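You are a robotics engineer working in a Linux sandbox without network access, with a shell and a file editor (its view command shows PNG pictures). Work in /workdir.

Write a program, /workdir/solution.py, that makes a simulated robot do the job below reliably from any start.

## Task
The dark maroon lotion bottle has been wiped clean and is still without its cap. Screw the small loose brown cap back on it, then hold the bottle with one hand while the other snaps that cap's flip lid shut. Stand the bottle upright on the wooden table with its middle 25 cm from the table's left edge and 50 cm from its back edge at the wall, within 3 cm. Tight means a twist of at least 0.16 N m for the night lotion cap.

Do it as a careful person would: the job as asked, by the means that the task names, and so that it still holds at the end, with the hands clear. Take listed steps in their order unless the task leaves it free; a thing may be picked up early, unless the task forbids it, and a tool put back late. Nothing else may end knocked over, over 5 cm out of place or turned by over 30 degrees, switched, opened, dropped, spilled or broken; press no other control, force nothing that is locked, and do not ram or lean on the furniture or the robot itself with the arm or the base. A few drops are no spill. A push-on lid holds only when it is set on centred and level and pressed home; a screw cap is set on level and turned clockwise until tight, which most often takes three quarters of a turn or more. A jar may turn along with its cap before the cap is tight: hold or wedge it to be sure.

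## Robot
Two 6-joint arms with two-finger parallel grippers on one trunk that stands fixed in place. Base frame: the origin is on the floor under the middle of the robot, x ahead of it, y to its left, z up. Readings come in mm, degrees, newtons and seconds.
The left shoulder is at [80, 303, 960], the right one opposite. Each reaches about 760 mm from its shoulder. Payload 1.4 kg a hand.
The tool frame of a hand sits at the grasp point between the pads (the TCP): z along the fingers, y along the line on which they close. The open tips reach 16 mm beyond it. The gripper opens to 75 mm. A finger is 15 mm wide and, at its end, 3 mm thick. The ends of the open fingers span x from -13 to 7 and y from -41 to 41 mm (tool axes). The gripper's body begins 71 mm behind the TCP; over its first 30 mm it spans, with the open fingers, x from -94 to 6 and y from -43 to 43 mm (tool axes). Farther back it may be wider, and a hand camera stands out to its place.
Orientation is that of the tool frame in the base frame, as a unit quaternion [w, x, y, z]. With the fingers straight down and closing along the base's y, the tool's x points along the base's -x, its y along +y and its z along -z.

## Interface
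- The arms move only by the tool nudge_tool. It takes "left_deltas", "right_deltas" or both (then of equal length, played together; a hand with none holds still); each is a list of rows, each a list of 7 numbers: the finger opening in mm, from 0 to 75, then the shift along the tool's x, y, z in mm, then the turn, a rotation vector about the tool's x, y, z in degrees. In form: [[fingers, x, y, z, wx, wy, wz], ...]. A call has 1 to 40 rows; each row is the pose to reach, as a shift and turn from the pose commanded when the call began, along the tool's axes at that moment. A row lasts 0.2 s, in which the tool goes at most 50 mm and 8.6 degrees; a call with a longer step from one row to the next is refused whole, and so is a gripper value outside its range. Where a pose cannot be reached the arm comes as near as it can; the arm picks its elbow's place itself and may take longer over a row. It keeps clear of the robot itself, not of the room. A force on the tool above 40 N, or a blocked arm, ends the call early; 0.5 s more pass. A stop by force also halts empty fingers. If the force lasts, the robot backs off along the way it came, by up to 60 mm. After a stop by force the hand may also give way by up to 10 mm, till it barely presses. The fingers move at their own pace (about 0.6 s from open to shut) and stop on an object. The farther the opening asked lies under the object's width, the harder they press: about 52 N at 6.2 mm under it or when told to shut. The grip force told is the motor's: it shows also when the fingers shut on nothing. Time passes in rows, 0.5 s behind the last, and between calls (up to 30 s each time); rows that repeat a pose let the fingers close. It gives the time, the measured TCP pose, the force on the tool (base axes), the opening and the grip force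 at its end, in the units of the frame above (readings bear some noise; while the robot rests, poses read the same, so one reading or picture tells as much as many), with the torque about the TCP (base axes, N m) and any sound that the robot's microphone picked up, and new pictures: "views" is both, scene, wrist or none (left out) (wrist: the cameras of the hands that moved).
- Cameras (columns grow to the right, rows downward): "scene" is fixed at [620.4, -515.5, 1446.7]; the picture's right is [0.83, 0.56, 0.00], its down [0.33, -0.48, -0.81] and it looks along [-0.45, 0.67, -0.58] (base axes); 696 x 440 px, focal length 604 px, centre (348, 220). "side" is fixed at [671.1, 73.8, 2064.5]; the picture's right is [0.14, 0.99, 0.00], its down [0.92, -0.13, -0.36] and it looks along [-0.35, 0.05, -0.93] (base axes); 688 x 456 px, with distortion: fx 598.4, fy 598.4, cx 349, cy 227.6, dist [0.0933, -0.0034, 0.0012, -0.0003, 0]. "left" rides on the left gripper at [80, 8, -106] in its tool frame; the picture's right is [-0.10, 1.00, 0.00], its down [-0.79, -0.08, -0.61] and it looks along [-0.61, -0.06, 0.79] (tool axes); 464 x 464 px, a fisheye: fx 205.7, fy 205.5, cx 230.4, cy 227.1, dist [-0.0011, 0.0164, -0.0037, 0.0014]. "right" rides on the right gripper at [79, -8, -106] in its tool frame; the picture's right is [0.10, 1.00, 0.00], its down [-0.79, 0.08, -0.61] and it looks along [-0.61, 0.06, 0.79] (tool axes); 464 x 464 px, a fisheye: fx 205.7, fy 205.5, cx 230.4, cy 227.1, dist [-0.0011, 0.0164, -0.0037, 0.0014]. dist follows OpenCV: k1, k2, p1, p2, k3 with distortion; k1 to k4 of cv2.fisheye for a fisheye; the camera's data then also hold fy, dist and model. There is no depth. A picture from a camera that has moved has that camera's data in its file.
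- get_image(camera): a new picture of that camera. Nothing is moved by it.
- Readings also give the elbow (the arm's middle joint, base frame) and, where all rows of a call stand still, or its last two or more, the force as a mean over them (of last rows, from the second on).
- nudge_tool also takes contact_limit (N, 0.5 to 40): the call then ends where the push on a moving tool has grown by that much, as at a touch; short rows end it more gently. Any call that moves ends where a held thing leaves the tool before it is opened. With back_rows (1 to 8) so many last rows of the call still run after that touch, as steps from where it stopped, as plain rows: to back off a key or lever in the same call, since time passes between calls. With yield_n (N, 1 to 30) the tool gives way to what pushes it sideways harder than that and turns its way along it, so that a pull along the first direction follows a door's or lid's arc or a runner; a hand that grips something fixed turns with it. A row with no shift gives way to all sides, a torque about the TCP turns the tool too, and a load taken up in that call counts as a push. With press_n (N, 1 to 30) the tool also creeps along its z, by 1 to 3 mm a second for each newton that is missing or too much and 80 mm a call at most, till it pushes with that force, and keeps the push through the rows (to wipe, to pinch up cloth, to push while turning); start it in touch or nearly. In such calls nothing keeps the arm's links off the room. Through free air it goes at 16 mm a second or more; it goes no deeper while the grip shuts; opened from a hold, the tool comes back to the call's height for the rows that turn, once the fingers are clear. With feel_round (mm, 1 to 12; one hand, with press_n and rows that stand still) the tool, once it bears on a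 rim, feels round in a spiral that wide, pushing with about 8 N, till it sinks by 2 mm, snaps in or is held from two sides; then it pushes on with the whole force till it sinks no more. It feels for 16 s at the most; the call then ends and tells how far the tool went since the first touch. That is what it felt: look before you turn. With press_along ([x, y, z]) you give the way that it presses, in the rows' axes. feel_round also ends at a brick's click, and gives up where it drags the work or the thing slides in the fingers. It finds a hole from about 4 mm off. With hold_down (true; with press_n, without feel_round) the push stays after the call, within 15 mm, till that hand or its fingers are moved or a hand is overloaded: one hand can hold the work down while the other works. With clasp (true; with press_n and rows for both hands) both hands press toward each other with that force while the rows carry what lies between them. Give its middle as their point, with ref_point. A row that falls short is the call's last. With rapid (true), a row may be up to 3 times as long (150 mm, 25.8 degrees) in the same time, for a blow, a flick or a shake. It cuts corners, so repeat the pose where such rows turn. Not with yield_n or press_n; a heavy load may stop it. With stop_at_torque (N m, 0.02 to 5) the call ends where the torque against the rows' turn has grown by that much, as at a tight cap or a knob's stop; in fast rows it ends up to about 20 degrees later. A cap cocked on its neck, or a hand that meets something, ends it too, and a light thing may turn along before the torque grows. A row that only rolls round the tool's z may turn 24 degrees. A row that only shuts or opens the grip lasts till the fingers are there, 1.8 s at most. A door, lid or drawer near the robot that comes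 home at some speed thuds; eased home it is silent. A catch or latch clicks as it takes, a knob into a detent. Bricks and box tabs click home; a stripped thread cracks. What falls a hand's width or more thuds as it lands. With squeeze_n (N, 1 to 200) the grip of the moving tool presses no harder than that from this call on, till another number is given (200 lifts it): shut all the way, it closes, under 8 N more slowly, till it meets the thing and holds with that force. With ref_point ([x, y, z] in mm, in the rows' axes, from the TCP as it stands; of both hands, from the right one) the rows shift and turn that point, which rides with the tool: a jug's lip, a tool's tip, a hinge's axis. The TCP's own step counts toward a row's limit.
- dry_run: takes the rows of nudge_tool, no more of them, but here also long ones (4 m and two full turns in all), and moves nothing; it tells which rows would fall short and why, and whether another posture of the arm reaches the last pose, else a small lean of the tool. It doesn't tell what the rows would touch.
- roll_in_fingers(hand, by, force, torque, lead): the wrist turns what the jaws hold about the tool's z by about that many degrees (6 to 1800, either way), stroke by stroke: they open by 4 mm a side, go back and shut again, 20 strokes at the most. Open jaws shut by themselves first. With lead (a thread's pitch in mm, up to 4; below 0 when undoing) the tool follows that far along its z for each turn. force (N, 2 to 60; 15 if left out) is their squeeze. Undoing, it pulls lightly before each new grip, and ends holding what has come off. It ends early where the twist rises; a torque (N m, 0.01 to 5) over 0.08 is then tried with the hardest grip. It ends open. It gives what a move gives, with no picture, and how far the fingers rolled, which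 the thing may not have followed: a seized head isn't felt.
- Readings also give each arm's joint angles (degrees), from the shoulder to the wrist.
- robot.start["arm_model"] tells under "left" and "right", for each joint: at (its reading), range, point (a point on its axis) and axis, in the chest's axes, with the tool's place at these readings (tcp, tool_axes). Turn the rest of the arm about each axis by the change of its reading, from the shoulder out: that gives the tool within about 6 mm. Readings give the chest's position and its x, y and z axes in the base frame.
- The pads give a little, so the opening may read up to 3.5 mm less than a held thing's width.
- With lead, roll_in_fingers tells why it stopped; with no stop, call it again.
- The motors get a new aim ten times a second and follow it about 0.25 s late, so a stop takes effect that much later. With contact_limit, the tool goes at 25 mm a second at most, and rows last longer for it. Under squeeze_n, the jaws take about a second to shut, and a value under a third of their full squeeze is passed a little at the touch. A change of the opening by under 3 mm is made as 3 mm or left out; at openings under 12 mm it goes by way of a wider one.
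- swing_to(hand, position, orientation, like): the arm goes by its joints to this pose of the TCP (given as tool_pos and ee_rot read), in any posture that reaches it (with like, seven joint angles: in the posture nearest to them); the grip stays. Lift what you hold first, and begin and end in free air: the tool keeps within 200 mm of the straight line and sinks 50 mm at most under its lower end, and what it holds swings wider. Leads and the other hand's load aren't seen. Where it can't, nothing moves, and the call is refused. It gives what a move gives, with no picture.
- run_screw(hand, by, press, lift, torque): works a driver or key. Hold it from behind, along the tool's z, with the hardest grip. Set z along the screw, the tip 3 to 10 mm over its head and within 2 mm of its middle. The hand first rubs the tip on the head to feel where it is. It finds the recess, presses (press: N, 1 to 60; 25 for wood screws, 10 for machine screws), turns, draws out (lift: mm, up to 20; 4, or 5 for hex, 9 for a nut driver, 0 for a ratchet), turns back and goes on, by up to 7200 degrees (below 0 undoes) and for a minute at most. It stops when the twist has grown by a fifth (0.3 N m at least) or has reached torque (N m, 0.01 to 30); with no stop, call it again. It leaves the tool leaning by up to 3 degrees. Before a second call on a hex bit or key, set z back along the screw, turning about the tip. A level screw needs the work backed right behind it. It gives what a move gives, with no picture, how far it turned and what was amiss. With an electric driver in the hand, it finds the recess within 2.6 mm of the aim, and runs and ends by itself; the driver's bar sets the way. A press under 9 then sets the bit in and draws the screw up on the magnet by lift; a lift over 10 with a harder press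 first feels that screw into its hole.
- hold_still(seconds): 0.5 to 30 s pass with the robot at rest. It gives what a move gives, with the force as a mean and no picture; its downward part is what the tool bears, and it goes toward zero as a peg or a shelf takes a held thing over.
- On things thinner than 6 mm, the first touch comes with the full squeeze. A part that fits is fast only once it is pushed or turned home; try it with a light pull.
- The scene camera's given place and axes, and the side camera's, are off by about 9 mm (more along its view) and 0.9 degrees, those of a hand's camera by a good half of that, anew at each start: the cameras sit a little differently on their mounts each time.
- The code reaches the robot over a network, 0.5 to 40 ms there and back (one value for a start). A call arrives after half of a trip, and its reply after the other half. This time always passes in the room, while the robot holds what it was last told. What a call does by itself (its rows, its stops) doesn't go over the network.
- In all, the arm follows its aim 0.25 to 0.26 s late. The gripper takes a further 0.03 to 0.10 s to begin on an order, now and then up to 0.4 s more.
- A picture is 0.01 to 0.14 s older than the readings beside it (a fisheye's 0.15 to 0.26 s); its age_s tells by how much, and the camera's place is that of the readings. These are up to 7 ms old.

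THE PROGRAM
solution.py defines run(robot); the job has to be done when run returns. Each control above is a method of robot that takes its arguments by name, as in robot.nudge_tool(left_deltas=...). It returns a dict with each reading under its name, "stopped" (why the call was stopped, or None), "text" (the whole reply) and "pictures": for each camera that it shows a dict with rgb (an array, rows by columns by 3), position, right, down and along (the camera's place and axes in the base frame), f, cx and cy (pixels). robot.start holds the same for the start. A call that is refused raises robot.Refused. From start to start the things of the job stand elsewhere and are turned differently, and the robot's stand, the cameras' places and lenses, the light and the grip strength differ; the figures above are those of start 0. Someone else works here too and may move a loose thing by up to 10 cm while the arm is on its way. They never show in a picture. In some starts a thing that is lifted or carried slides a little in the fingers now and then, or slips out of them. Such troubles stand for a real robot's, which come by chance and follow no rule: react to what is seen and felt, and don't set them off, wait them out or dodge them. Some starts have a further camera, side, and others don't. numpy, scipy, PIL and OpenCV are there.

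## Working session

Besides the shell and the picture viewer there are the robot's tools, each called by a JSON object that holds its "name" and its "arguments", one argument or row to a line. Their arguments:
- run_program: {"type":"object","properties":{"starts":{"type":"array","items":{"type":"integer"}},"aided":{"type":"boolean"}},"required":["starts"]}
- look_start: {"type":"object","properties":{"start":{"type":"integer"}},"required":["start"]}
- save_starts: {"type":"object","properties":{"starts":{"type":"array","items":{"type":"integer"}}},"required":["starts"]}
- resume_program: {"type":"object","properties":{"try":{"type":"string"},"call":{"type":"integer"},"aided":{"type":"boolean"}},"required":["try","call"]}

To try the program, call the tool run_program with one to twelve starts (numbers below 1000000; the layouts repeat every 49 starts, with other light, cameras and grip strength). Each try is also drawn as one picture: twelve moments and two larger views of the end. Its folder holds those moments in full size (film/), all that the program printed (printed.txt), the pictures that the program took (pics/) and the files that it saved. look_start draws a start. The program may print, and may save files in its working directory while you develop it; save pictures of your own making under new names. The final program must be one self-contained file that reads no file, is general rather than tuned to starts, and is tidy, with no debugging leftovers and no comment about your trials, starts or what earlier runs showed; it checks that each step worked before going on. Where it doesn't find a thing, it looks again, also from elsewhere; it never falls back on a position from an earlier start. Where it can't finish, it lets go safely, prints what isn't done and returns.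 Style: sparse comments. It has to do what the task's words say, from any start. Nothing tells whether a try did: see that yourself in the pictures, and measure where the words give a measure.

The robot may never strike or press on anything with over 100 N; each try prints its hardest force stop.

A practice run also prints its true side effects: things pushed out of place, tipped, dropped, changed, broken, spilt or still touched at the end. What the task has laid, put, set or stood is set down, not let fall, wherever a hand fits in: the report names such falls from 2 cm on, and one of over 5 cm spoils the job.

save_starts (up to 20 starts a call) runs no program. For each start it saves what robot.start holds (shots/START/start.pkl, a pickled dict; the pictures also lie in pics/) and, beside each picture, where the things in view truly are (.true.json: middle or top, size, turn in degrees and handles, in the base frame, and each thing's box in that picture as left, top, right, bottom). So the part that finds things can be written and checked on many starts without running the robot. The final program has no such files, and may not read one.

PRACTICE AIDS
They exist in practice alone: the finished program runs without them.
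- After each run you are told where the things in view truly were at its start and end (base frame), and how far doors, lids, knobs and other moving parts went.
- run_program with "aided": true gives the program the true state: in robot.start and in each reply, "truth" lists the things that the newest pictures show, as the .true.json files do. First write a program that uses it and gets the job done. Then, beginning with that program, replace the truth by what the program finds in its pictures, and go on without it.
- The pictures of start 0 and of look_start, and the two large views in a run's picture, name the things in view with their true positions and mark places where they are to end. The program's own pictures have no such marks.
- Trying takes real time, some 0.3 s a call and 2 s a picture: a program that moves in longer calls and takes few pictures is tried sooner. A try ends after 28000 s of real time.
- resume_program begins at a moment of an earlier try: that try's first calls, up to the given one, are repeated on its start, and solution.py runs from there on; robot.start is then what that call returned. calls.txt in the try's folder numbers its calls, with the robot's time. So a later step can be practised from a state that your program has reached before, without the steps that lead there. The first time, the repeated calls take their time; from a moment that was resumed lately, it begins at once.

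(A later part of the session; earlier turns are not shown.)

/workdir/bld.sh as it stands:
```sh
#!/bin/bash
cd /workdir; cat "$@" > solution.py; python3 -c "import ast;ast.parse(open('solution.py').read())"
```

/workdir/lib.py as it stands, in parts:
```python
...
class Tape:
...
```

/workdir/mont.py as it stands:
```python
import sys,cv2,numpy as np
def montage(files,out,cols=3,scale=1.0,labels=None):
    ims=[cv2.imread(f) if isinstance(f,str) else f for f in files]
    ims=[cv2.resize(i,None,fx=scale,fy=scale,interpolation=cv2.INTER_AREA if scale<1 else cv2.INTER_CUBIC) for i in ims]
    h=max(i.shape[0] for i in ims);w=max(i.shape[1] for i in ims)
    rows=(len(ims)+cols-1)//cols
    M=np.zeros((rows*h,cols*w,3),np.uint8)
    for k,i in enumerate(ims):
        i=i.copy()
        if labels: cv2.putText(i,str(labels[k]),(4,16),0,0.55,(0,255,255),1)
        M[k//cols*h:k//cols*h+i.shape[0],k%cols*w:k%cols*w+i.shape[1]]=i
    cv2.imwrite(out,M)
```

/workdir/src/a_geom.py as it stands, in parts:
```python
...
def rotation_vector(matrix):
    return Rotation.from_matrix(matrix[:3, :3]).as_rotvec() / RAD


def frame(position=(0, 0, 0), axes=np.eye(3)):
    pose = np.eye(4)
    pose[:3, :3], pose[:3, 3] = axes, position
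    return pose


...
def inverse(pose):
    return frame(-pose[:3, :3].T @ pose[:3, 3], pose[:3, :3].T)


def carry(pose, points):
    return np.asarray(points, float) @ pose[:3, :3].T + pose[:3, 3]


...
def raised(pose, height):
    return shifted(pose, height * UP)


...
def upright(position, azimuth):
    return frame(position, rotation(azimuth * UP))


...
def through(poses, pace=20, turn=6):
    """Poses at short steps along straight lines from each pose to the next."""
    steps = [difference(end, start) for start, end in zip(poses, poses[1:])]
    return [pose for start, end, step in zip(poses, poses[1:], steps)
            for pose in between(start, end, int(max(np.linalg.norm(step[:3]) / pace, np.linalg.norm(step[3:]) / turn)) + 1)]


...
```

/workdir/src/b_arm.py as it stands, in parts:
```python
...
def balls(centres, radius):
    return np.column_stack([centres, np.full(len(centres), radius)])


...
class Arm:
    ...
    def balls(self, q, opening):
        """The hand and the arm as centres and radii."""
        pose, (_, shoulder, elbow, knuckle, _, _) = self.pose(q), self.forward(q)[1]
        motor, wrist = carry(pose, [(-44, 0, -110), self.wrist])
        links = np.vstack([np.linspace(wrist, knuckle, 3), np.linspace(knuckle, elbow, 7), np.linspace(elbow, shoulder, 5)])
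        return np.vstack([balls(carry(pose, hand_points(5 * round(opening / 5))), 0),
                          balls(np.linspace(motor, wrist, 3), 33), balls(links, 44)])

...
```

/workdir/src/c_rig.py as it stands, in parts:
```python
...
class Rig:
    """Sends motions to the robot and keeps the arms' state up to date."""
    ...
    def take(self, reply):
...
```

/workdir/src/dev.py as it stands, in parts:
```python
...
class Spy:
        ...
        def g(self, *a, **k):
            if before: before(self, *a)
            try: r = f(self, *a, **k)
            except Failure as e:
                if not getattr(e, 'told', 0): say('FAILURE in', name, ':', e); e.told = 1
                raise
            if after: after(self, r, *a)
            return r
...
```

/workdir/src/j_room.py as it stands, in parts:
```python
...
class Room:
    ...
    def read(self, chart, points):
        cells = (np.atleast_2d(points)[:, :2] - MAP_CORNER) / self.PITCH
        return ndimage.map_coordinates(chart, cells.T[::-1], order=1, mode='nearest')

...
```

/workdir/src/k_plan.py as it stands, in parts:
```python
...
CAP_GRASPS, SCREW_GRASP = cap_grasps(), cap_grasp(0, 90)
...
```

```bash
cd /workdir; cat src/k_plan.py src/l_hands.py
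```

```text
# ---------------------------------------------------------------- planning

Grasp = namedtuple('Grasp', 'pose cost width opening hover')
Place = namedtuple('Place', 'pose cost')
CAP_WIDTH, NECK_WIDTH, BOTTLE_THIN, BOTTLE_WIDE = 28.5, 20, 34.5, 55


def cap_grasp(azimuth, pitch, camera_up=False):
    pose = hand_pose((0, 0, 0), azimuth, pitch, camera_up) @ frame((0, 0, -9))
    pose = raised(pose, 2.5 - carry(pose, gripper_parts(0)[0])[:, 2].min())
    cost = .3 * (90 - pitch + abs(wrap(azimuth, 180))) + 5 * camera_up + 5 * (abs(azimuth) > 90)
    return Grasp(pose, cost, CAP_WIDTH, 55, 70)


def cap_grasps():
    """Those in which the fingers miss the open lid."""
    fingers = [spatial.ConvexHull(part).equations for part in gripper_parts(31)[:4]]
    lid = np.vstack(CAP.parts[2:])
    grasps = [cap_grasp(azimuth, pitch, camera_up) for azimuth in range(-165, 181, 15)
              for pitch, camera_up in ((90, False), (80, False), (70, False), (60, False), (52, False),
                                       (75, True), (62, True))]
    return [grasp for grasp in grasps
            if all((carry(inverse(grasp.pose), lid) @ faces[:, :3].T + faces[:, 3]).max(1).min() > .5 for faces in fingers)]


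CAP_GRASPS, SCREW_GRASP = cap_grasps(), cap_grasp(0, 90)
BOTTLE_GRASPS = [Grasp(hand_pose((0, 0, 96), azimuth, pitch, camera_up), abs(pitch - 70) / 8 + 25 * wide,
                       BOTTLE_WIDE if wide else BOTTLE_THIN, 75, 85)
                 for azimuth, wide in ((0, False), (180, False), (90, True), (-90, True))
                 for pitch in (90, 75, 60, 45, 32, 20) for camera_up in (False, True)[:1 + (pitch > 30)]]
NECK_GRASPS = [Grasp(hand_pose((0, 0, 132), azimuth, pitch) @ frame((0, 0, -7)), 45, NECK_WIDTH, 60, 50)
               for azimuth in range(0, 360, 20) for pitch in (45, 12)]
HOLD_GRASPS = [Grasp(hand_pose(76 * UP - 4 * heading(azimuth), azimuth, 21, True), 0, BOTTLE_THIN, 75, 100)
               for azimuth in (0, 180)]


class Planner:
    """Finds grasps and ways that the arms can reach and that touch nothing."""

    def __init__(self, rig, room, things):
        self.rig, self.room, self.things = rig, room, things
        self.caution = 1

    def leniently(self, plan, *arguments):
        """With the usual margins if that works, else with smaller ones."""
        try:
            found = plan(*arguments)
            self.caution = 0
            return found or plan(*arguments)
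        finally:
            self.caution = 1

    def surroundings(self, arm, *handled):
        other = self.rig.other(arm)
        things = [thing.solid.balls(thing.pose) for thing in self.things if thing not in handled and thing.pose is not None]
        return np.vstack([other.balls(other.q, other.grip) + (0, 0, 0, 5), *things])

    def free(self, body, others):
        centres, radii = body[:, :3], body[:, 3]
        near = others[(np.abs(others[:, :3] - centres.mean(0)) < np.ptp(centres, axis=0) + 100).all(1)]
        gap = (spatial.distance.cdist(centres, near[:, :3]) - radii[:, None] - near[:, 3]).min(initial=99)
        return min(gap, (self.room.gaps(centres) - radii).min()) > 6 + 10 * self.caution

    def posture(self, arm, tool, opening, others):
        """Joint angles for this pose of the hand, if it is within reach and free."""
        rough = arm.joints(tool)
        q = None if rough is None or arm.slack(rough) < -7 else arm.solve(tool, 1 + 3 * self.caution)
        return q if q is not None and self.free(arm.balls(q, opening), others) else None

    def path(self, arm, tools, opening, others):
        path = []
        for tool in tools:
            q = self.posture(arm, tool, opening, others)
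            if q is None or path and np.abs(q - path[-1]).max() > 25:
                return None
            path.append(q)
        return path

    def can_stand(self, arm, grasp, pose, others):
        """Whether the hand can come down on a thing at this pose, or rise from it."""
        return all(self.posture(arm, raised(pose @ grasp.pose, share * grasp.hover), grasp.opening, others) is not None
                   for share in (0, 1, .5))

    def route(self, arm, goal, others):
        """A free way through the air to these joint angles."""
        for height in (TRAVEL_HEIGHT, TRAVEL_HEIGHT + 70):
            path = self.rig.route(arm, goal, height)
            if all(self.free(arm.balls(q, 55), others) for q in path[1:-1]):
                return path
        return None

    def way(self, arm, thing, held, start, end, others):
        """Joint angles that carry the thing low over the table; held is the hand's pose in the thing's frame."""
        shift, yaw = end[:3, 3] - start[:3, 3], azimuth_of(start[:3, 0])
        turn = wrap(azimuth_of(end[:3, 0]) - yaw)
        aside = np.cross(UP, shift) / (np.linalg.norm(shift) + 1)
        for turn in [turn] + [turn - 360 * np.sign(turn)] * int(abs(turn) > 130):
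            for lift, bow in ((15, 0), (15, 60), (15, -60), (65, 0), (15, 130), (15, -130), (150, 0)):
                count = int(max((np.linalg.norm(shift) + 2 * abs(bow)) / 20, abs(turn) / 6)) + 1
                poses = [raised(start, height) for height in np.arange(lift - 20, 0, -20)[::-1]]
                poses += [upright(start[:3, 3] + share * shift + lift * UP + aside * bow * np.sin(share * np.pi),
                                  yaw + share * turn) for share in np.arange(count + 1) / count]
                poses += [raised(end, height) for height in np.arange(lift - 25, 14, -25)]
                if not all(self.free(thing.solid.balls(pose), others) for pose in poses[1:]):
                    continue
                path = self.path(arm, [pose @ held for pose in poses], 35, others)
                if path:
                    return path
        return None

    def choose(self, thing, arms, grasps, places):
        """The cheapest (arm, grasp, place) that works; with no places, the thing is only to be taken."""
        others = {arm: self.surroundings(arm, thing) for arm in arms}
        takes = [(arm, grasp) for arm in arms for grasp in grasps if self.can_stand(arm, grasp, thing.pose, others[arm])]
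        options = [(grasp.cost + place.cost, k, place.pose) for k, (_, grasp) in enumerate(takes)
                   for place in places or [Place(None, 0)]]
        reachable, blocked = {}, np.zeros(len(takes))
        for _, k, end in sorted(options, key=lambda option: option[0]):
            arm, grasp = takes[k]
            if blocked[k] > 3 or end is not None and not self.can_stand(arm, grasp, end, others[arm]):
                continue
            if k not in reachable:
                hover = arm.solve(raised(thing.pose @ grasp.pose, grasp.hover))
                reachable[k] = self.route(arm, hover, others[arm]) is not None
            if reachable[k] and (end is None or self.way(arm, thing, grasp.pose, thing.pose, end, others[arm])):
                return arm, grasp, end
            blocked[k] += 1
        return None


# ---------------------------------------------------------------- looking for things, taking and placing them

PARK = {'left': hand_pose((280, 400, 975), 0, 90), 'right': hand_pose((280, -400, 975), 0, 90)}
LOOKOUTS = {hand: [hand_pose((300, side * 140, 955), -side * 80, 90), hand_pose((400, side * 90, 945), side * 40, 85),
                   hand_pose((560, side * 160, 985), 8 - side * 8, 45)] for hand, side in zip(HANDS, (1, -1))}
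NEARBY = [5, 5, 0, 0, 0, 6]


class Hands:
    """Finds, takes, carries and sets down the bottle and the cap."""

    def __init__(self, robot):
        self.rig = Rig(robot)
        self.left, self.right = self.rig.left, self.rig.right
        self.eyes = Eyes(self.rig)
        self.bottle = Thing('bottle', BOTTLE, BOTTLE_CORE, maroon, 180, .4)
        self.cap = Thing('cap', CAP, CAP_CORE, brown, 360, .3)
        self.things, self.loads = [self.bottle, self.cap], {}
        self.planner = self.room = self.goal = self.region = None

    def survey(self):
        """Look over the table from all sides, map its grain, and find the things and the goal."""
        views = []
        for arm in self.left, self.right:
            self.park(arm)
            views.append(self.look(arm))
        views += [self.eyes.take(name) for name in self.eyes.fixed]
        for arm in self.left, self.right:
            for pose in LOOKOUTS[arm.name]:
                self.go(arm, pose)
                views.append(self.look(arm))
            self.park(arm)
        self.eyes.make_map(views)
        self.region = ndimage.binary_dilation(self.eyes.coarse.weight > 0, iterations=12)
        for thing in self.things:
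            if not self.spot(thing, self.eyes.keys):
                self.find(thing)
        self.goal = find_goal(self.eyes.keys, self.eyes.fine)
        self.room = Room(self.eyes.keys, self.things)
        self.planner = Planner(self.rig, self.room, self.things)

    def look(self, arm):
        self.rig.settle()
        return self.eyes.look(arm.name) if self.eyes.keys else self.eyes.take(arm.name)

    def go(self, arm, pose, opening=None):
        """Through the air, above all that stands on the table."""
        q = arm.solve(pose, -3)
        if q is None:
            raise Failure('the %s hand cannot reach its aim' % arm.name)
        path = self.planner.route(arm, q, self.planner.surroundings(arm)) if self.planner else self.rig.route(arm, q)
        if path is None:
            raise Failure('the %s hand has no free way' % arm.name)
        self.rig.follow(arm, path, opening=opening)

    def park(self, arm):
        if np.abs(difference(arm.pose(), PARK[arm.name])).max() > 40 or not arm.in_step:
            self.go(arm, PARK[arm.name], 75)
        if not arm.in_step:
            self.rig.swing(arm, arm.solve(PARK[arm.name]))

    def spot(self, thing, views):
        """Whether these views show the thing, where it was or anywhere else."""
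        score = 0
        if thing.pose is not None:
            pose, score = thing.match(views, thing.pose, NEARBY)
        if score < 1:
            pose, score = thing.search(views, self.region)
        if score >= 1:
            thing.pose = pose
        return score >= 1

    def find(self, thing):
        views = [self.eyes.look(name) for name in self.eyes.fixed]
        for arm in self.left, self.right:
            for pose in [] if arm in self.loads else LOOKOUTS[arm.name]:
                try:
                    self.go(arm, pose, 75)
                except Failure:
                    continue
                views.append(self.look(arm))
                if self.spot(thing, views[::-1]):
                    self.park(arm)
                    return
            if arm not in self.loads:
                self.park(arm)
        thing.pose = None
        raise Failure('the %s was not found standing on the table' % thing.name)

    def recheck(self, arm, thing):
        """See that the thing is still where the hand is going."""
        view, before = self.look(arm), thing.pose
        if not self.spot(thing, [view]):
            thing.pose = None
            raise Failure('the %s is no longer in sight' % thing.name)
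        turn = wrap(thing.yaw - azimuth_of(before[:3, 0]), thing.symmetry)
        thing.pose = upright(thing.place, azimuth_of(before[:3, 0]) + turn)
        if np.linalg.norm(thing.place - before[:3, 3]) > 20 or abs(turn) > 15:
            raise Failure('the %s has moved' % thing.name)
        return view

    def come_down(self, arm, target, height, pace):
        """Sideways first, then straight down to this height over the target."""
        above = raised(target, max(arm.pose()[2, 3] - target[2, 3], height))
        aside = np.abs(difference(above, arm.pose())).max() > 3
        self.rig.line(arm, *[above] * int(aside), raised(target, height), pace=pace)

    def take(self, arm, thing, grasp):
        self.go(arm, raised(thing.pose @ grasp.pose, grasp.hover), grasp.opening)
        self.recheck(arm, thing)
        self.close_in(arm, thing, grasp)

    def close_in(self, arm, thing, grasp):
        for height, pace in (grasp.hover * .4, 15), (0, 8):
            self.come_down(arm, thing.pose @ grasp.pose, height, pace)
            self.recheck(arm, thing)
        aim = thing.pose @ grasp.pose
        for _ in range(2):
            miss = difference(thing.pose @ grasp.pose, arm.pose())
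            if np.abs(miss).max() < 2:
                break
            aim = displaced(aim, miss)
            self.rig.line(arm, raised(aim, 14), aim, pace=7)
            self.recheck(arm, thing)
        width = self.rig.jaws(arm, 0)
        if abs(width - grasp.width) > 4.5:
            raise Failure('the fingers did not close well on the %s' % thing.name)
        lying = inverse(arm.pose()) @ thing.pose
        middle = carry(lying, (0, 0, grasp.pose[2, 3]))
        self.loads[arm] = thing, inverse(shifted(lying, (0, -middle[1], 0))), grasp
        self.inspect(arm, [1.5, .7, 1, .5, .7, 3])

    def inspect(self, arm, spread=(2, .5, 2, .7, 4, 2)):
        """See how the load lies in the fingers; returns the hand's pose in the load's frame."""
        thing, held, grasp = self.loads[arm]
        self.rig.settle()
        if arm.grip < grasp.width - 7:
            raise Failure('the %s has slipped out' % thing.name)
        view = self.eyes.take(arm.name)
        view.pose = arm.mount
        slide, quality, _ = fit([view], Solid(*thing.solid.at(inverse(held))), np.eye(4), np.array(spread, float))
        if quality > thing.least:
            held = held @ inverse(slide)
        self.loads[arm] = thing, held, grasp
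        thing.pose = arm.pose() @ inverse(held)
        return held

    def bring(self, arm, end):
        """Carry the load low over the table and stand it at this pose, still held."""
        thing, held, _ = self.loads[arm]
        start, others = upright([*thing.place[:2], TABLE], thing.yaw), self.planner.surroundings(arm, thing)
        path = self.planner.leniently(self.planner.way, arm, thing, held, start, end, others)
        if path is None:
            raise Failure('there is no way for the %s' % thing.name)
        self.rig.line(arm, raised(arm.pose(), 10), pace=5)
        self.rig.follow(arm, path)
        self.look(arm)
        self.rig.line(arm, raised(end @ self.inspect(arm), -2), pace=4)
        thing.pose = upright([*(arm.pose() @ inverse(self.loads[arm][1]))[:2, 3], TABLE], azimuth_of(end[:3, 0]))

    def let_go(self, arm):
        """Open the fingers and rise straight up."""
        thing, _, grasp = self.loads.pop(arm)
        self.rig.line(arm, arm.pose())
        self.rig.jaws(arm, grasp.opening)
        self.rig.line(arm, raised(arm.pose(), grasp.hover), pace=15)
        self.recheck(arm, thing)

    def move(self, thing, arms, grasps, places, keep=False):
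        """Take the thing to the best of the places; tells whether there was a way."""
        plan = self.planner.choose(thing, arms, grasps, places)
        if plan:
            arm, grasp, end = plan
            self.take(arm, thing, grasp)
            self.bring(arm, end)
            if not keep:
                self.let_go(arm)
                self.park(arm)
        return plan is not None
```

```bash
cd /workdir; cat src/m_job.py src/dev.py lib.py t10.py
```

```text
# ---------------------------------------------------------------- the job

SEAT_AZIMUTH = 55
LID_SWEEP = [(46, 36), (0, 35), (-6, 27)]


class Job(Hands):
    """The right hand holds the bottle from the side, and the left works on it from above."""

    def __init__(self, robot):
        super().__init__(robot)
        self.work = self.holder = None
        self.threaded = False

    def choose_work_place(self):
        """The bottle's pose that leaves both arms most room, and the space that the holding arm takes there."""
        def room_to_move(pose):
            hold = pose @ HOLD_GRASPS[0].pose
            aims = [(self.left, upright(pose[:3, 3] + 160 * UP, azimuth) @ SCREW_GRASP.pose) for azimuth in (-55, -15)]
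            aims += [(self.right, hold), (self.right, raised(hold, HOLD_GRASPS[0].hover))]
            postures = [arm.solve(aim) for arm, aim in aims]
            if any(q is None for q in postures):
                return -99
            body = self.right.balls(postures[2], 75)
            return min(*[arm.slack(q) for (arm, _), q in zip(aims, postures)],
                       (self.room.gaps(body[:, :3]) - body[:, 3]).min() - 10, self.room.margin(pose[:3, 3]) - 40)

        self.work = max((upright((x, y, TABLE), yaw) for x in range(375, 420, 10) for y in range(40, 101, 10)
                         for yaw in (-28, -24, -20, -16)), key=room_to_move)
        hold = self.right.solve(self.work @ HOLD_GRASPS[0].pose)
        if hold is None:
            raise Failure('there is no place where both hands can work')
        self.holder = np.vstack([self.right.balls(hold, 75), BOTTLE.balls(self.work)])

    def way_to_neck(self, start, held):
        """Poses of the left hand from the cap's place up to beside the neck."""
        beside = upright(self.work[:3, 3] + (NECK_TOP + 25) * UP + 100 * heading(60), SEAT_AZIMUTH)
        turn = wrap(SEAT_AZIMUTH - azimuth_of(start[:3, 0]) - 90) + 90
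        halfway = upright((start[:3, 3] + beside[:3, 3]) / 2, SEAT_AZIMUTH - turn / 2)
        return [pose @ held for pose in (raised(start, 15), raised(start, 60), raised(halfway, 50), beside)]

    def handy(self, pose):
        """Whether the left hand can take the cap from here while the right holds the bottle."""
        return (np.linalg.norm(pose[:3, 3] - self.work[:3, 3]) > 110
                and self.planner.can_stand(self.left, SCREW_GRASP, pose, self.holder)
                and self.planner.free(CAP.balls(pose) + (0, 0, 0, 10), self.holder)
                and self.planner.path(self.left, through(self.way_to_neck(pose, SCREW_GRASP.pose), 30, 12), 35, self.holder))

    def spots(self, thing, points, turns, cost):
        """Places on bare wood, clear of the other thing."""
        others = [other.place for other in self.things if other is not thing and other.pose is not None]
        points = [point for point in np.insert(np.array(points, float), 2, TABLE, axis=1)
                  if self.room.margin(point) > 45 and all(np.linalg.norm(point - other) > 95 for other in others)]
        return [Place(upright(point, thing.yaw + turn), cost + 3 * k + abs(turn) / 10)
                for k, point in enumerate(points) for turn in turns]

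    def move_either(self, thing, grasps, places):
        return self.planner.leniently(self.move, thing, [self.left, self.right], grasps, places)

    def nearer(self, thing):
        """Places from which both hands can take the thing, for when it cannot go to its end at once."""
        points = [(400, 0), (400, 70), (400, -70), (340, 0), (470, 30), (470, -60), (470, 140), (330, 110), (340, -110)]
        turn = wrap(-thing.yaw, thing.symmetry)
        places = self.spots(thing, points, [0, turn / 2, turn], 100)
        return [Place(pose, cost + abs(wrap(azimuth_of(pose[:3, 0]), thing.symmetry)) / 4) for pose, cost in places]

    def ready_cap(self):
        for _ in range(4):
            if self.handy(self.cap.pose):
                return
            if self.right in self.loads:
                self.let_go(self.right)
                self.park(self.right)
            points = [(430, 220), (400, 240), (460, 190), (460, 240), (370, 260), (490, 170), (430, 280), (490, 220)]
            places = self.spots(self.cap, points, wrap(np.arange(-90, 61, 30) - self.cap.yaw), 0)
            places = [place for place in places if self.handy(place.pose)] + self.nearer(self.cap)
            if not (self.move_either(self.cap, CAP_GRASPS, places) or self.move_bottle_off()):
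                break
        raise Failure('the cap cannot be taken where it stands')

    def move_bottle_off(self):
        points = [self.bottle.place[:2] + 110 * heading(azimuth)[:2] for azimuth in range(0, 360, 45)]
        points.sort(key=lambda point: np.linalg.norm(point - (430, -30)) - np.linalg.norm(point - self.cap.place[:2]))
        return self.move_either(self.bottle, BOTTLE_GRASPS, self.spots(self.bottle, points, (0, 30, -30), 0))

    def hold_bottle(self):
        ends = [Place(self.work @ upright((0, 0, 0), turn), 0) for turn in (0, 180)]
        for _ in range(4):
            if self.right in self.loads:
                return
            step = difference(self.bottle.pose, self.work)
            if np.linalg.norm(step[:2]) < 6 and abs(wrap(step[5], 180)) < 5:
                self.take(self.right, self.bottle, HOLD_GRASPS[int(abs(step[5]) > 90)])
            elif not (self.move(self.bottle, [self.right], HOLD_GRASPS, ends, keep=True)
                      or self.move_either(self.bottle, BOTTLE_GRASPS + NECK_GRASPS, ends + self.nearer(self.bottle))):
                break
        raise Failure('the bottle cannot be taken where it stands')

    def cap_pose(self):
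        return self.left.pose() @ inverse(self.loads[self.left][1])

    def over_neck(self, height, azimuth=SEAT_AZIMUTH):
        """The left hand's pose that has the cap level, with its foot this far above the neck's rim."""
        return upright(self.bottle.place + (NECK_TOP + height) * UP, azimuth) @ self.loads[self.left][1]

    def cap_height(self):
        return self.cap_pose()[2, 3] - self.bottle.place[2] - NECK_TOP

    def sight_neck(self):
        """Find the bottle as the left hand sees it past the cap."""
        view = self.look(self.left)
        view.hide(CAP.at(self.cap_pose()))
        pose, score = self.bottle.match([view], self.bottle.pose, [3, 3, .3, .2, .2, 1.5])
        if score < .8:
            raise Failure('the neck of the bottle is not in sight')
        self.bottle.pose = upright(carry(pose, NECK_TOP * UP) - NECK_TOP * UP, azimuth_of(pose[:3, 0]))

    def seat_cap(self):
        left = self.left
        self.take(left, self.cap, SCREW_GRASP)
        self.rig.line(left, *self.way_to_neck(self.cap.pose, self.loads[left][1]), pace=20)
        self.look(left)
        self.inspect(left)
        self.rig.line(left, self.over_neck(24), pace=20)
        self.sight_neck()
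        aim = self.over_neck(4)
        for _ in range(4):
            self.rig.line(left, aim, pace=6)
            self.sight_neck()
            miss = difference(self.over_neck(4), left.pose())
            if np.linalg.norm(miss[:2]) < .8:
                break
            aim = displaced(aim, miss)
            self.rig.line(left, raised(aim, 12), pace=12)
        self.rig.line(left, raised(aim, -16), pace=3)

    def twist(self):
        return abs(self.left.torque[2])

    def stroke(self, press):
        """Half a turn clockwise, in steps that shorten as the cap tightens; tells whether it is tight."""
        azimuth = azimuth_of(self.cap_pose()[:3, 0])
        end, depth = azimuth - 180, self.cap_height()
        while azimuth > end:
            azimuth -= 3 if self.twist() > .3 else min(10, azimuth - end)
            depth = min(depth, self.cap_height())
            self.rig.follow(self.left, [self.left.solve(self.over_neck(depth - press, azimuth), -3)])
            if self.twist() > .68:
                return True
        return False

    def release_cap(self, rise):
        left = self.left
        self.rig.line(left, left.pose())
        self.cap.pose = upright([*self.bottle.place[:2], self.cap_pose()[2, 3]], azimuth_of(self.cap_pose()[:3, 0]))
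        del self.loads[left]
        self.rig.jaws(left, 60)
        self.rig.line(left, raised(left.pose(), rise), pace=12)

    def sight_cap(self):
        view = self.look(self.left)
        pose, score = self.cap.match([view], self.cap.pose, [2, 2, .5, 0, 0, 5])
        if score > .8:
            self.cap.pose = pose
        return score > .8

    def regrip(self):
        left = self.left
        self.release_cap(38)
        start, axis = left.pose(), self.cap.place
        self.rig.line(left, *[turned(start, axis, angle * UP) for angle in range(6, 181, 6)])
        self.sight_cap()
        grasp = cap_grasp(180 * (abs(wrap(self.cap.yaw - SEAT_AZIMUTH)) > 90), 90)
        self.come_down(left, self.cap.pose @ grasp.pose, 0, 8)
        self.sight_cap()
        if abs(self.rig.jaws(left, 0) - CAP_WIDTH) > 4.5:
            raise Failure('the fingers did not close well on the cap')
        self.loads[left] = self.cap, grasp.pose, grasp
        self.bottle.pose = upright([*self.cap.place[:2], self.bottle.place[2]], self.bottle.yaw)

    def screw_cap(self):
        self.ready_cap()
        self.hold_bottle()
        self.seat_cap()
        for press in (12, 4, 4, 4):
            if self.stroke(press):
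                self.release_cap(32)
                return
            self.regrip()
        raise Failure('the cap does not come tight')

    def shut_lid(self):
        left = self.left
        self.sight_cap()
        hinge = self.cap.pose[:3, 0]
        toward = left.pose()[:3, 0] @ hinge < 0

        def tip(radius, height):
            return hand_pose(self.cap.place + (radius + 1.5 * (1 if toward else -1)) * hinge + (height + 16) * UP,
                             self.cap.yaw + (0 if toward else 180), 90)

        self.rig.line(left, tip(*LID_SWEEP[0]), pace=10)
        self.rig.jaws(left, 0)
        clicks = self.rig.clicks
        self.rig.line(left, *[tip(*point) for point in LID_SWEEP], pace=5)
        for height in range(15, -12, -5):
            if self.rig.clicks > clicks:
                break
            self.rig.line(left, tip(LID_SWEEP[-1][0], height), pace=5)
        self.rig.line(left, tip(LID_SWEEP[-1][0], 45), pace=10)
        self.rig.line(left, shifted(raised(left.pose(), 5), 110 * heading(80)), pace=25)
        if self.rig.clicks == clicks:
            raise Failure('the lid did not snap shut')
        self.things.remove(self.cap)
        self.bottle.solid = CAPPED_BOTTLE
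        self.park(left)

    def carry_to_goal(self):
        for _ in range(4):
            ends = [Place(upright(self.goal, self.bottle.yaw + turn), abs(turn) / 5)
                    for turn in sorted(range(-120, 121, 15), key=abs)]
            if self.right in self.loads:
                _, held, grasp = self.loads[self.right]
                others = self.planner.surroundings(self.right, self.bottle)
                for end, _ in ends:
                    if (self.planner.can_stand(self.right, grasp, end, others)
                            and self.planner.way(self.right, self.bottle, held, self.bottle.pose, end, others)):
                        self.bring(self.right, end)
                        break
                self.let_go(self.right)
                self.park(self.right)
            elif not self.move_either(self.bottle, BOTTLE_GRASPS, ends + self.nearer(self.bottle)):
                break
            if np.linalg.norm(self.bottle.place - self.goal) < 10:
                return
        raise Failure('the bottle cannot be brought to its place')


import pickle, sys, time as _time, traceback
np.set_printoptions(precision=1, suppress=True, linewidth=200)


class Spy:
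    def __init__(s, robot, loud=False):
        s.r = robot; s.start = dict(robot.start); s.Refused = robot.Refused
        s.past = []
        if 'arm_model' not in robot.start or robot.start['t'] > 0:
            name, n = open('/workdir/replay.txt').read().split(); f = open('/workdir/runs/%s/calls.pkl' % name, 'rb')
            s.start = pickle.load(f)[2]; s.past = [pickle.load(f) for _ in range(int(n))]
        s.f = open('calls.pkl', 'wb'); pickle.dump(('start', {}, s.start), s.f); s.n = 0; s.loud = loud; s.t = 0
        s.truth = {}; s.keep(s.start); s.txt = open('log.txt', 'w')
    def keep(s, r):
        s.t = r.get('t', s.t)
        for t in r.get('truth') or []: s.truth[t['name']] = t
    def say(s, *a):
        print('[%d %.0f]' % (s.n, s.t), *['%.2f' % x if isinstance(x, (float, np.floating)) else x for x in a], file=s.txt, flush=True)
    def __getattr__(s, name):
        def call(**k):
            if s.n < len(s.past):
                assert s.past[s.n][0] == name, (s.n, name)
                r = s.past[s.n][2]
            else: r = getattr(s.r, name)(**k)
            s.n += 1; s.keep(r)
            pickle.dump((name, k, dict(r)), s.f); s.f.flush()
            for l in r['text'].split('\n'):
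                if l.strip() and not l.startswith(('left_', 'right_', 'chest', 't:')) and 'allow a turn' not in l and l != 'taken': s.say('   |', l[:300])
            return r
        return call


def instrument(spy):
    say = spy.say
    def yp(P): return 'none' if P is None else '(%.1f %.1f %.1f y%.0f t%.1f)' % (*P[:3, 3], azimuth_of(P[:3, 0]), np.degrees(np.arccos(min(P[2, 2], 1))))
    def tr(name):
        t = spy.truth.get('night lotion ' + name)
        return 'T-' if not t else 'T(%.0f %.0f %.0f y%.0f t%.0f)' % (*t['centre'][:2], t['foot_top_z'][0], wrap(t['yaw'] + 90 * (name == 'cap')), t['tilt'])
    def hook(cls, name, after=None, before=None):
        if not hasattr(cls, name): return
        f = getattr(cls, name)
        def g(self, *a, **k):
            if before: before(self, *a)
            try: r = f(self, *a, **k)
            except Failure as e:
                if not getattr(e, 'told', 0): say('FAILURE in', name, ':', e); e.told = 1
                raise
            if after: after(self, r, *a)
            return r
        setattr(cls, name, g)
    def gname(g):
        z = g.pose[:3, 2]; up = g.pose[2, 0] > 1e-6
        return 'az%d p%d%s w%d' % (wrap(azimuth_of(g.pose[:3, 1]) + (90 if up else -90)), round(np.degrees(np.arcsin(-z[2]))), 'u' * int(up), g.width)
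    hook(Eyes, 'make_map', lambda s, r, v: say('map', ' '.join('%s %.2f' % (x.name[:2], x.match) for x in v), [len(m) for m in s.mounts.values()]))
    def looked(s, v, name):
        if name in HANDS and (v.match < .45 or v.odd > 30): say('   look', name, v.match, 'odd', v.odd)
    hook(Eyes, 'look', looked)
    last = {}
    hook(Thing, 'match', lambda s, r, *a: last.update(score=r[1]))
    hook(Thing, 'search', lambda s, r, *a: (last.update(score=r[1]), say('   search', s.name, r[1])))
    hook(Hands, 'spot', lambda s, r, th, v: say('   spot', th.name, last.get('score'), yp(th.pose), tr(th.name)))
    def surveyed(s, r):
        tb = spy.truth.get('wooden table')
        say('goal', s.goal, tb and np.array(tb['top']) - 380 * heading(tb['yaw']) + 3 * heading(tb['yaw'] + 90))
    hook(Hands, 'survey', surveyed)
    hook(Hands, 'take', before=lambda s, a, th, g: say('take', a.name, th.name, gname(g)))
    hook(Hands, 'close_in', lambda s, r, a, th, g: say('   grip', a.grip, 'vs plan', difference(s.loads[a][1], g.pose)))
    hook(Hands, 'inspect', lambda s, r, a, *x: say('   inspect', difference(r, last['held']), 'g', a.grip, yp(s.loads[a][0].pose), tr(s.loads[a][0].name)), lambda s, a, *x: last.update(held=s.loads[a][1]))
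    hook(Hands, 'bring', before=lambda s, a, e: say('bring', a.name, yp(e)))
    for n in 'let_go find recover ready_cap hold_bottle screw_cap shut_lid carry_to_goal regrip move_bottle_off go'.split():
        hook(Job, n, before=(lambda s, *a, n=n: say(n)) if n != 'go' else None)
    hook(Job, 'choose_work_place', lambda s, r: say('work', yp(s.work)))
    hook(Job, 'sight_neck', lambda s, r: say('   neck', last['score'], yp(s.bottle.pose), tr('bottle'), 'cap', yp(s.cap_pose()), tr('cap')))
    hook(Job, 'sight_cap', lambda s, r: say('   sight cap', last['score'], yp(s.cap.pose), tr('cap')))
    hook(Job, 'seat_cap', lambda s, r: say('seated', s.cap_height(), 'F', s.left.force, yp(s.cap_pose())))
    tw = []
    hook(Job, 'twist', lambda s, r: tw.append('%.0f:%.2f/%.1f' % (azimuth_of(s.cap_pose()[:3, 0]), r, s.cap_height())))
    hook(Job, 'stroke', lambda s, r, *a: (say('stroke', r, *dict.fromkeys(tw)), tw.clear()))
    return yp, tr
import glob,pickle,time,sys,os
from mont import montage
exec(''.join(open(f).read() for f in sorted(glob.glob('/workdir/src/[a-y]_*.py'))))
np.set_printoptions(precision=1,suppress=True,linewidth=200)
def calls(name):
    f=open('/workdir/runs/%s/calls.pkl'%name,'rb');out=[]
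    while True:
        try: out.append(pickle.load(f))
        except EOFError: return out
class Stub:
    def __init__(s,start): s.start=start
def big(im,k=2): return cv2.resize(np.ascontiguousarray(im[...,::-1]),None,fx=k,fy=k,interpolation=cv2.INTER_CUBIC)
def bright(rgb,g=.6): return (255*(rgb/255.)**g).astype(np.uint8)
def dots(im,px,col,k=2,r=1):
    for p in px: cv2.circle(im,tuple(np.round((np.asarray(p)+.5)*k-.5).astype(int)),r,col,-1)
class Tape:
    def __init__(s,name):
        s.C=calls(name); s.start=s.C[0][2]; s.n=0; s.T={}
        for c in s.C:
            for t in c[2].get('truth') or []: s.T.setdefault(t['name'],t)
    def get_image(s,camera): return s.C[s.n][2]
    def pics(s,g):
        for s.n,(name,k,r) in enumerate(s.C):
            if 'left_tool_pos' in r: g.take(r)
            if name=='get_image': yield k['camera']
def survey(name):
    t=Tape(name);g=Rig(t);e=Eyes(g);V=[e.take(c) for c in t.pics(g)];e.make_map(V);return t,g,e,V
def overlay(v,shapes,k=4,pad=14,size=None,g=.65):
    P=[v.project(s.outline(v,p)[0]) for s,p in shapes]; A=np.vstack(P); c=(A.min(0)+A.max(0))/2; r=np.ptp(A,axis=0).max()/2+pad
    size=size or 300; k=size/(2*r)
    M=np.array([[k,0,-k*(c[0]-r)],[0,k,-k*(c[1]-r)]])
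    im=cv2.warpAffine(np.ascontiguousarray(bright(v.rgb,g)[...,::-1]),M,(size,size),flags=cv2.INTER_CUBIC)
    for px,col in zip(P,[(0,255,0),(255,128,0),(255,0,255)]):
        for p,f in zip(px,sample(v.free,px)): cv2.circle(im,tuple(np.round((M@[*p,1])*8).astype(int)),8,col if f>.5 else (128,128,128),-1,cv2.LINE_AA,3)
    return im
def c17():
    o={}
    for k,d in pickle.load(open('/workdir/v/c17.pkl','rb')).items(): v=View.__new__(View);v.__dict__=d;o[k]=v
    return o
def true_bottle(T): b=T['night lotion bottle'];return upright(np.array(b['centre'])-65*UP,b['yaw'])
def true_cap(T): b=T['night lotion cap'];return upright(np.array(b['centre'])-9*UP,b['yaw']+90)
def cached(name):
    f='/workdir/v/sv_%s.pkl'%name
    if not os.path.exists(f):
        t,g,e,V=survey(name);g.robot=None;pickle.dump((t.T,g,e,V),open(f,'wb'))
    return pickle.load(open(f,'rb'))
from lib import *
import json
def truth(s):
    T={}
    for f in glob.glob(f'shots/{s}/pics/*.true.json'):
        for t in json.load(open(f))['things']: T[t['name']]=t
    return T
TS=[truth(s) for s in range(49)]
def rel(T,n):
    tb=T['wooden table'];F=upright(tb['top'],tb['yaw']);return carry(inverse(F),T[n]['centre'])
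class FakeRoom(Room):
    def __init__(s,T):
        tb=T.get('wooden table',dict(top=[497,-330,750],yaw=-90));s.F=F=upright(tb['top'],tb['yaw']);grid=table_grid(8);uv=carry(inverse(F),grid)
        top=(uv[...,0]>-630)&(uv[...,1]>-372)&(uv[...,1]<503);tk=np.zeros(top.shape,bool)
        for n,t in T.items():
            if n=='plastic basket':
                l=carry(inverse(upright(t['centre'],t['yaw'])),grid);tk|=(np.abs(l[...,:2])<np.array(t['size'][:2])/2+5).all(-1)
            elif 'bottle' in n and 'night' not in n: tk|=np.linalg.norm(grid[...,:2]-t['centre'][:2],axis=-1)<25
        s.bare=ndimage.distance_transform_edt(top&~tk)*8;s.distance=ndimage.distance_transform_edt(~tk)*8-12 if tk.any() else np.full(tk.shape,500.)
class Sim(Job):
    def note(s,*a): s.notes.append(' '.join(map(str,a)))
    def park(s,arm): arm.q=arm.solve(PARK[arm.name]);arm.grip=75
    def take(s,arm,thing,grasp):
        s.loads[arm]=thing,grasp.pose,grasp;arm.q=arm.solve(thing.pose@grasp.pose,-3);z=grasp.pose[:3,2]
        s.note(thing.name[0]+arm.name[0].upper(),'p%d%s%s'%(round(np.degrees(np.arcsin(-z[2]))),'u'*int(grasp.pose[2,0]>1e-6),'w'*(grasp.width>50)))
    def bring(s,arm,end):
        thing,held,_=s.loads[arm];thing.pose=end;arm.q=arm.solve(end@held,-3);s.note('>%d,%d,%d'%(*end[:2,3],thing.yaw))
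    def let_go(s,arm): s.loads.pop(arm)
def sim(s,rng=None):
    T=TS[s];j=Sim(Stub(pickle.load(open('shots/0/start.pkl','rb'))));j.notes=[];j.room=FakeRoom(T);j.goal=carry(j.room.F,(-380,3,0))
    j.bottle.pose=true_bottle(T);j.cap.pose=true_cap(T);j.planner=Planner(j.rig,j.room,j.things);j.park(j.left);j.park(j.right)
    if rng:
        for k in range(99):
            th=j.things[rng.integers(2)];p=upright(th.place+rng.uniform(40,100)*heading(rng.uniform(0,360)),th.yaw+rng.uniform(-40,40))
            if j.room.margin(p[:3,3])>25 and j.room.gaps(p[:3,3][None]+60*UP)[0]>40 and all(np.linalg.norm(p[:3,3]-o.place)>70 for o in j.things if o is not th): th.pose=p;break
    j.note('C%d,%d,%d B%d,%d,%d'%(*j.cap.place[:2],j.cap.yaw,*j.bottle.place[:2],j.bottle.yaw))
    t0=time.time()
    try:
        j.choose_work_place()
        if s==0: j.note('W',j.work[:2,3],round(azimuth_of(j.work[:3,0])))
        j.ready_cap();j.hold_bottle()
        if not j.handy(j.cap.pose): j.note('NOT HANDY')
        if hasattr(j,'carry_to_goal'): j.things.remove(j.cap);j.bottle.solid=CAPPED_BOTTLE;j.carry_to_goal()
    except Failure as e: j.note('FAIL',e)
    return '%d %.0fs '%(s,time.time()-t0)+' '.join(j.notes)
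if __name__=='__main__':
    import multiprocessing as mp
    seed=int(sys.argv[1]);S=[int(a) for a in sys.argv[2:]] or range(49)
    def one(s): return sim(s,np.random.default_rng(seed*100+s) if seed else None)
    with mp.Pool(2) as p:
        for l in p.imap(one,S): print(l,flush=True)
```

```bash
cd /workdir; ls runs | tail -12; ls runs/019_start7 runs/019_start7/film | head -40; cat runs/019_start7/log.txt | tail -25; nproc
```

```text
016_start6
017_start6
018_start0
018_start13
018_start3
018_start44
018_start57
018_start7
018_start76
018_start83
019_start6
019_start7
runs/019_start7:
calls.pkl
calls.txt
film
film.png
log.txt
pics
printed.txt
solution.py

runs/019_start7/film:
00_0s.png
01_9s.png
02_25s.png
03_38s.png
04_62s.png
05_73s.png
06_79s.png
07_92s.png
08_103s.png
09_121s.png
10_136s.png
11_145s.png
[86 125]    spot bottle 1.52 (405.0 88.0 750.0 y158 t0.0) T(409 85 750 y158 t0)
[89 128]    spot bottle 1.40 (405.1 87.5 750.0 y158 t0.0) T(409 85 750 y158 t0)
[92 131]    spot bottle 1.43 (405.0 87.7 750.0 y158 t0.0) T(409 85 750 y158 t0)
[95 135]    spot bottle 1.43 (404.9 88.0 750.0 y158 t0.0) T(409 85 750 y158 t0)
[98 137]    inspect [-0.7  0.1 -0.3 -1.  -1.1 -0.3] g 34.70 (405.6 87.6 750.4 y159 t1.5) T(410 86 750 y158 t1)
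[98 137]    grip 34.70 vs plan [-0.1  0.1  1.5 -0.3 -0.9 -0. ]
[98 137] take left cap az0 p90 w28
[101 141]    spot cap 1.86 (399.6 239.8 750.0 y1 t0.0) T(405 238 750 y0 t0)
[104 144]    spot cap 1.53 (399.6 239.4 750.0 y1 t0.0) T(405 238 750 y0 t0)
[105 145]    | left hand out of reach, approached as far as the arm can: row 2 (row 2: the arm would meet the other arm; short by 9.0 mm and 0.0 degrees)
[105 145] FAILURE in close_in : the left arm was stopped: out of reach
[105 145] ^^^^^^^^^^^^^^^^^^^^^^^^^^^^^^^^^^^^^
  File "solution.py", line 1277, in come_down
    self.rig.line(arm, *[above] * int(aside), raised(target, height), pace=pace)
    ~~~~~~~~~~~~~^^^^^^^^^^^^^^^^^^^^^^^^^^^^^^^^^^^^^^^^^^^^^^^^^^^^^^^^^^^^^^^
  File "solution.py", line 374, in line
    self.follow(arm, path, **options)
    ~~~~~~~~~~~^^^^^^^^^^^^^^^^^^^^^^
  File "solution.py", line 368, in follow
    self.play(arm, poses + poses[-1:], **options)
    ~~~~~~~~~^^^^^^^^^^^^^^^^^^^^^^^^^^^^^^^^^^^^
  File "solution.py", line 352, in play
    raise Failure('the %s arm was stopped: %s' % (arm.name, reply['stopped'] or 'out of reach'))
<run_path>.Failure: the left arm was stopped: out of reach

2
```

View /workdir/start0/pics/000_scene.png

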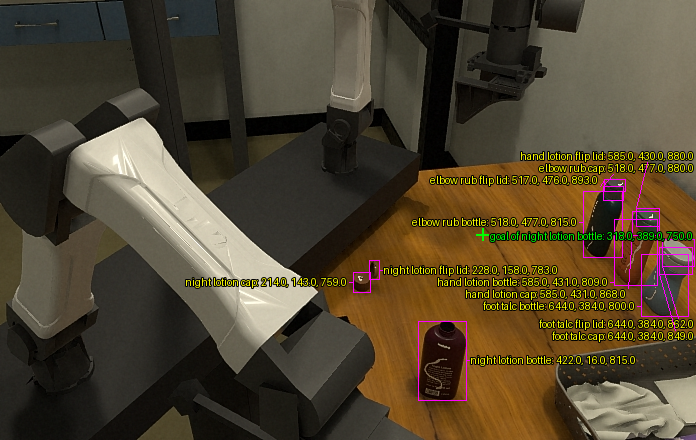

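View /workdir/runs/019_start7/film/11_145s.png

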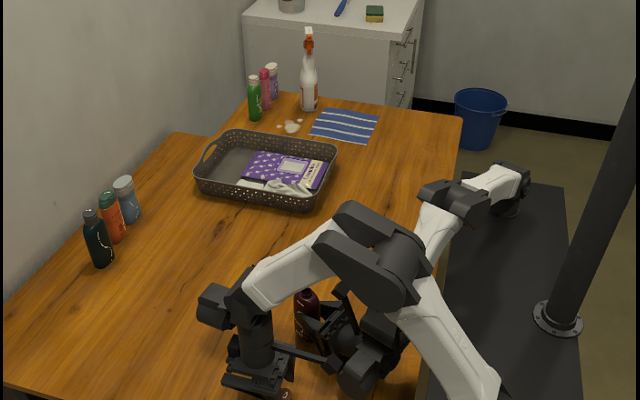

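```bash
cd /workdir; cat > t11.py <<'E'
from lib import *
t=Tape('019_start7');g=Rig(t)
for i,(n,k,r) in enumerate(t.C):
    if 'left_tool_pos' in r: g.take(r)
L,R=g.left,g.right
print(L.q,R.q,L.read[:3,3],R.read[:3,3])
a,b=L.balls(L.q,55),R.balls(R.q,35)
d=spatial.distance.cdist(a[:,:3],b[:,:3])-a[:,3:]-b[:,3];i,j=np.unravel_index(d.argmin(),d.shape);print(d.min(),a[i],carry(inverse(L.read),a[i,:3]),b[j],carry(inverse(R.read),b[j,:3]))
print(t.C[-1][2]['text'][:600])
# start 6: min gap over the run
t=Tape('019_start6');g=Rig(t);L,R=g.left,g.right;o=[]
for i,(n,k,r) in enumerate(t.C):
    if 'left_tool_pos' in r and n=='nudge_tool':
        g.take(r);a,b=L.balls(L.q,L.grip),R.balls(R.q,R.grip)
        d=spatial.distance.cdist(a[:,:3],b[:,:3])-a[:,3:]-b[:,3];ii,j=np.unravel_index(d.argmin(),d.shape)
        if d.min()<70:o.append((i,round(d.min()),carry(inverse(L.read),a[ii,:3]).round().tolist(),carry(inverse(R.read),b[j,:3]).round().tolist()))
for x in o[::4]:print(x)
E
python3 t11.py
```

```text
[  9.9  34.7 105.   35.4  89.9  10.9] [ 66.5  72.   60.9  46.4 160.1 -94.6] [405.1 230.7 786.1] [414.9  86.9 829.7]
22.39082272094069 [295.2 204.8 880.3   0. ] [ 102.   -26.  -102.6] [256.1 151.2 882.2  44. ] [  -9.3    2.9 -178.9]
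t: 144.9
left_tool_pos: [405.1, 230.7, 786.1]
left_ee_rot: [0.042, -0.008, 0.999, -0.009]
left_ft_force: [-1.7, 0.6, 1.3]
left_ft_torque: [-0.03, 0.06, -0.04]
left_grip_width: 55.1
left_finger_force: 0.1
left_joint angles: [9.9, 34.6, 0.0, 105.1, 35.4, 89.9, 10.9]
left_elbow: [227.0, 271.0, 1177.0]
left hand out of reach, approached as far as the arm can: row 2 (row 2: the arm would meet the other arm; short by 9.0 mm and 0.0 degrees)
right_tool_pos: [414.9, 86.9, 829.7]
right_ee_rot: [0.134, 0.807, -0.138, 0.558]
right_ft_force: [-0.7, -5.3, 1.9]
right_ft_torque: [0.05, 0.02, 0.0]
right_grip_
(81, 52, [102.0, -26.0, -90.0], [7.0, -52.0, -76.0])
(93, 30, [102.0, -26.0, -90.0], [-30.0, -52.0, -76.0])
(107, 5, [7.0, 52.0, -76.0], [102.0, 9.0, -90.0])
(113, 13, [62.0, 26.0, -90.0], [102.0, 26.0, -103.0])
(117, 3, [62.0, 9.0, -90.0], [102.0, 9.0, -103.0])
(121, 5, [62.0, 9.0, -90.0], [102.0, -26.0, -90.0])
(125, 9, [7.0, -52.0, -76.0], [102.0, 26.0, -90.0])
(129, 5, [-27.0, -43.0, -81.0], [102.0, 26.0, -90.0])
(135, 8, [7.0, 52.0, -76.0], [95.0, 17.0, -96.0])
(141, 19, [7.0, 52.0, -76.0], [89.0, 9.0, -90.0])
(145, 3, [62.0, 9.0, -90.0], [102.0, 26.0, -103.0])
(149, 8, [62.0, -26.0, -90.0], [102.0, 9.0, -103.0])
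(153, 4, [62.0, -26.0, -90.0], [102.0, -26.0, -90.0])
(157, 5, [7.0, -52.0, -76.0], [89.0, 9.0, -90.0])
(163, 6, [7.0, 52.0, -76.0], [89.0, 9.0, -90.0])
(169, 9, [7.0, 52.0, -76.0], [89.0, 9.0, -90.0])
(175, 6, [7.0, 52.0, -61.0], [102.0, 9.0, -90.0])
```

```bash
cd /workdir; sed -n '95,118p' runs/019_start6/calls.txt | cut -c1-110; cat > p5.py <<'E'


import pickle, re
def run(robot):
    r = robot.start
    def P(h):
        w, x, y, z = r[h + '_ee_rot']; return frame(r[h + '_tool_pos'], Rotation.from_quat([x, y, z, w]).as_matrix())
    L, R = P('left'), P('right'); out = []
    def dry(poses):
        rows = [[31., *(inverse(L) @ p)[:3, 3].tolist(), *rotation_vector(inverse(L) @ p).tolist()] for p in poses]
        try: return robot.dry_run(left_deltas=rows)['text']
        except robot.Refused as e: return 'REF ' + str(e)
    c = carry(R, (0, 0, 4)); c[2] = 0
    jobs = [(c[:2] + d, az) for d in ((0, 0), (-6, 0), (0, 6)) for az in range(55, -126, -15)]
    jobs += [((x, y), az) for x in (370, 400, 430, 460) for y in (200, 240, 280) for az in (-90, -60, -30, 0, 30, 60)]
    for xy, az in jobs:
        top = upright((*xy, 930), az) @ SCREW_GRASP.pose
        poses = through([L, raised(L, 30), top], 200, 60)
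        n = len(poses); poses += [raised(top, -h) for h in (30, 50, 60, 70, 80, 100, 130, 160, 185)]
        t = dry(poses); out.append((xy, az, n, poses, t))
    pickle.dump((out, dict((k, v) for k, v in r.items() if k != 'pictures')), open('probe.pkl', 'wb'))
    print(out[0][-1][:900])
E
./bld.sh src/[a-y]_*.py p5.py
```

```text
95 123.9 s get_image
96 125.3 s nudge_tool
97 126.4 s hold_still
98 126.4 s get_image
99 129.6 s nudge_tool
100 130.6 s hold_still
101 130.6 s get_image
102 131.9 s hold_still
103 131.9 s get_image
104 133.9 s nudge_tool
105 134.9 s hold_still
106 134.9 s get_image
107 136.6 s nudge_tool
108 137.6 s hold_still
109 137.6 s get_image
110 139.8 s nudge_tool
111 140.9 s nudge_tool
112 142.0 s nudge_tool
113 143.2 s nudge_tool
114 144.3 s nudge_tool
115 145.4 s nudge_tool
116 146.6 s nudge_tool
117 147.7 s nudge_tool
118 148.8 s nudge_tool
```

{"name": "resume_program", "arguments": {
  "try": "019_start6",
  "call": 104
}}

```text
start 6: the program ran to its end; ended at 136 s after 111 calls; force stops 0; side effects: lotion labelled is still touched; lotion labelled/cap is still touched; picture: runs/020_start6/film.png
truly, at the start (base frame, mm): night lotion bottle middle [401.0, -21.0, 815.0], turned 141.0 degrees; night lotion flip lid middle [371.0, 94.0, 783.0], turned to 100.0 degrees (shut 0.0, open 150.0); wooden table top [548.0, -330.0, 750.0], turned -90.0 degrees; night lotion cap middle [350.0, 94.0, 759.0], turned -90.0 degrees
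truly, at the end (base frame, mm): night lotion bottle middle [415.0, 95.0, 815.0], turned 159.0 degrees; night lotion flip lid middle [428.0, 112.0, 934.0], turned to 100.1 degrees (shut 0.0, open 150.0); wooden table top [548.0, -330.0, 750.0], turned -90.0 degrees; night lotion cap middle [416.0, 94.0, 910.0], turned -34.0 degrees; elbow rub bottle middle [801.0, 115.0, 815.0], turned -94.0 degrees; hand lotion bottle middle [816.0, 35.0, 809.0], turned -90.0 degrees
truly, parts that move: night lotion flip lid turns from 0 (shut) to 150 (open) degrees: 100 at the start, 100 to 100.1 on the way, 100.1 at the end
every row is in reach
```

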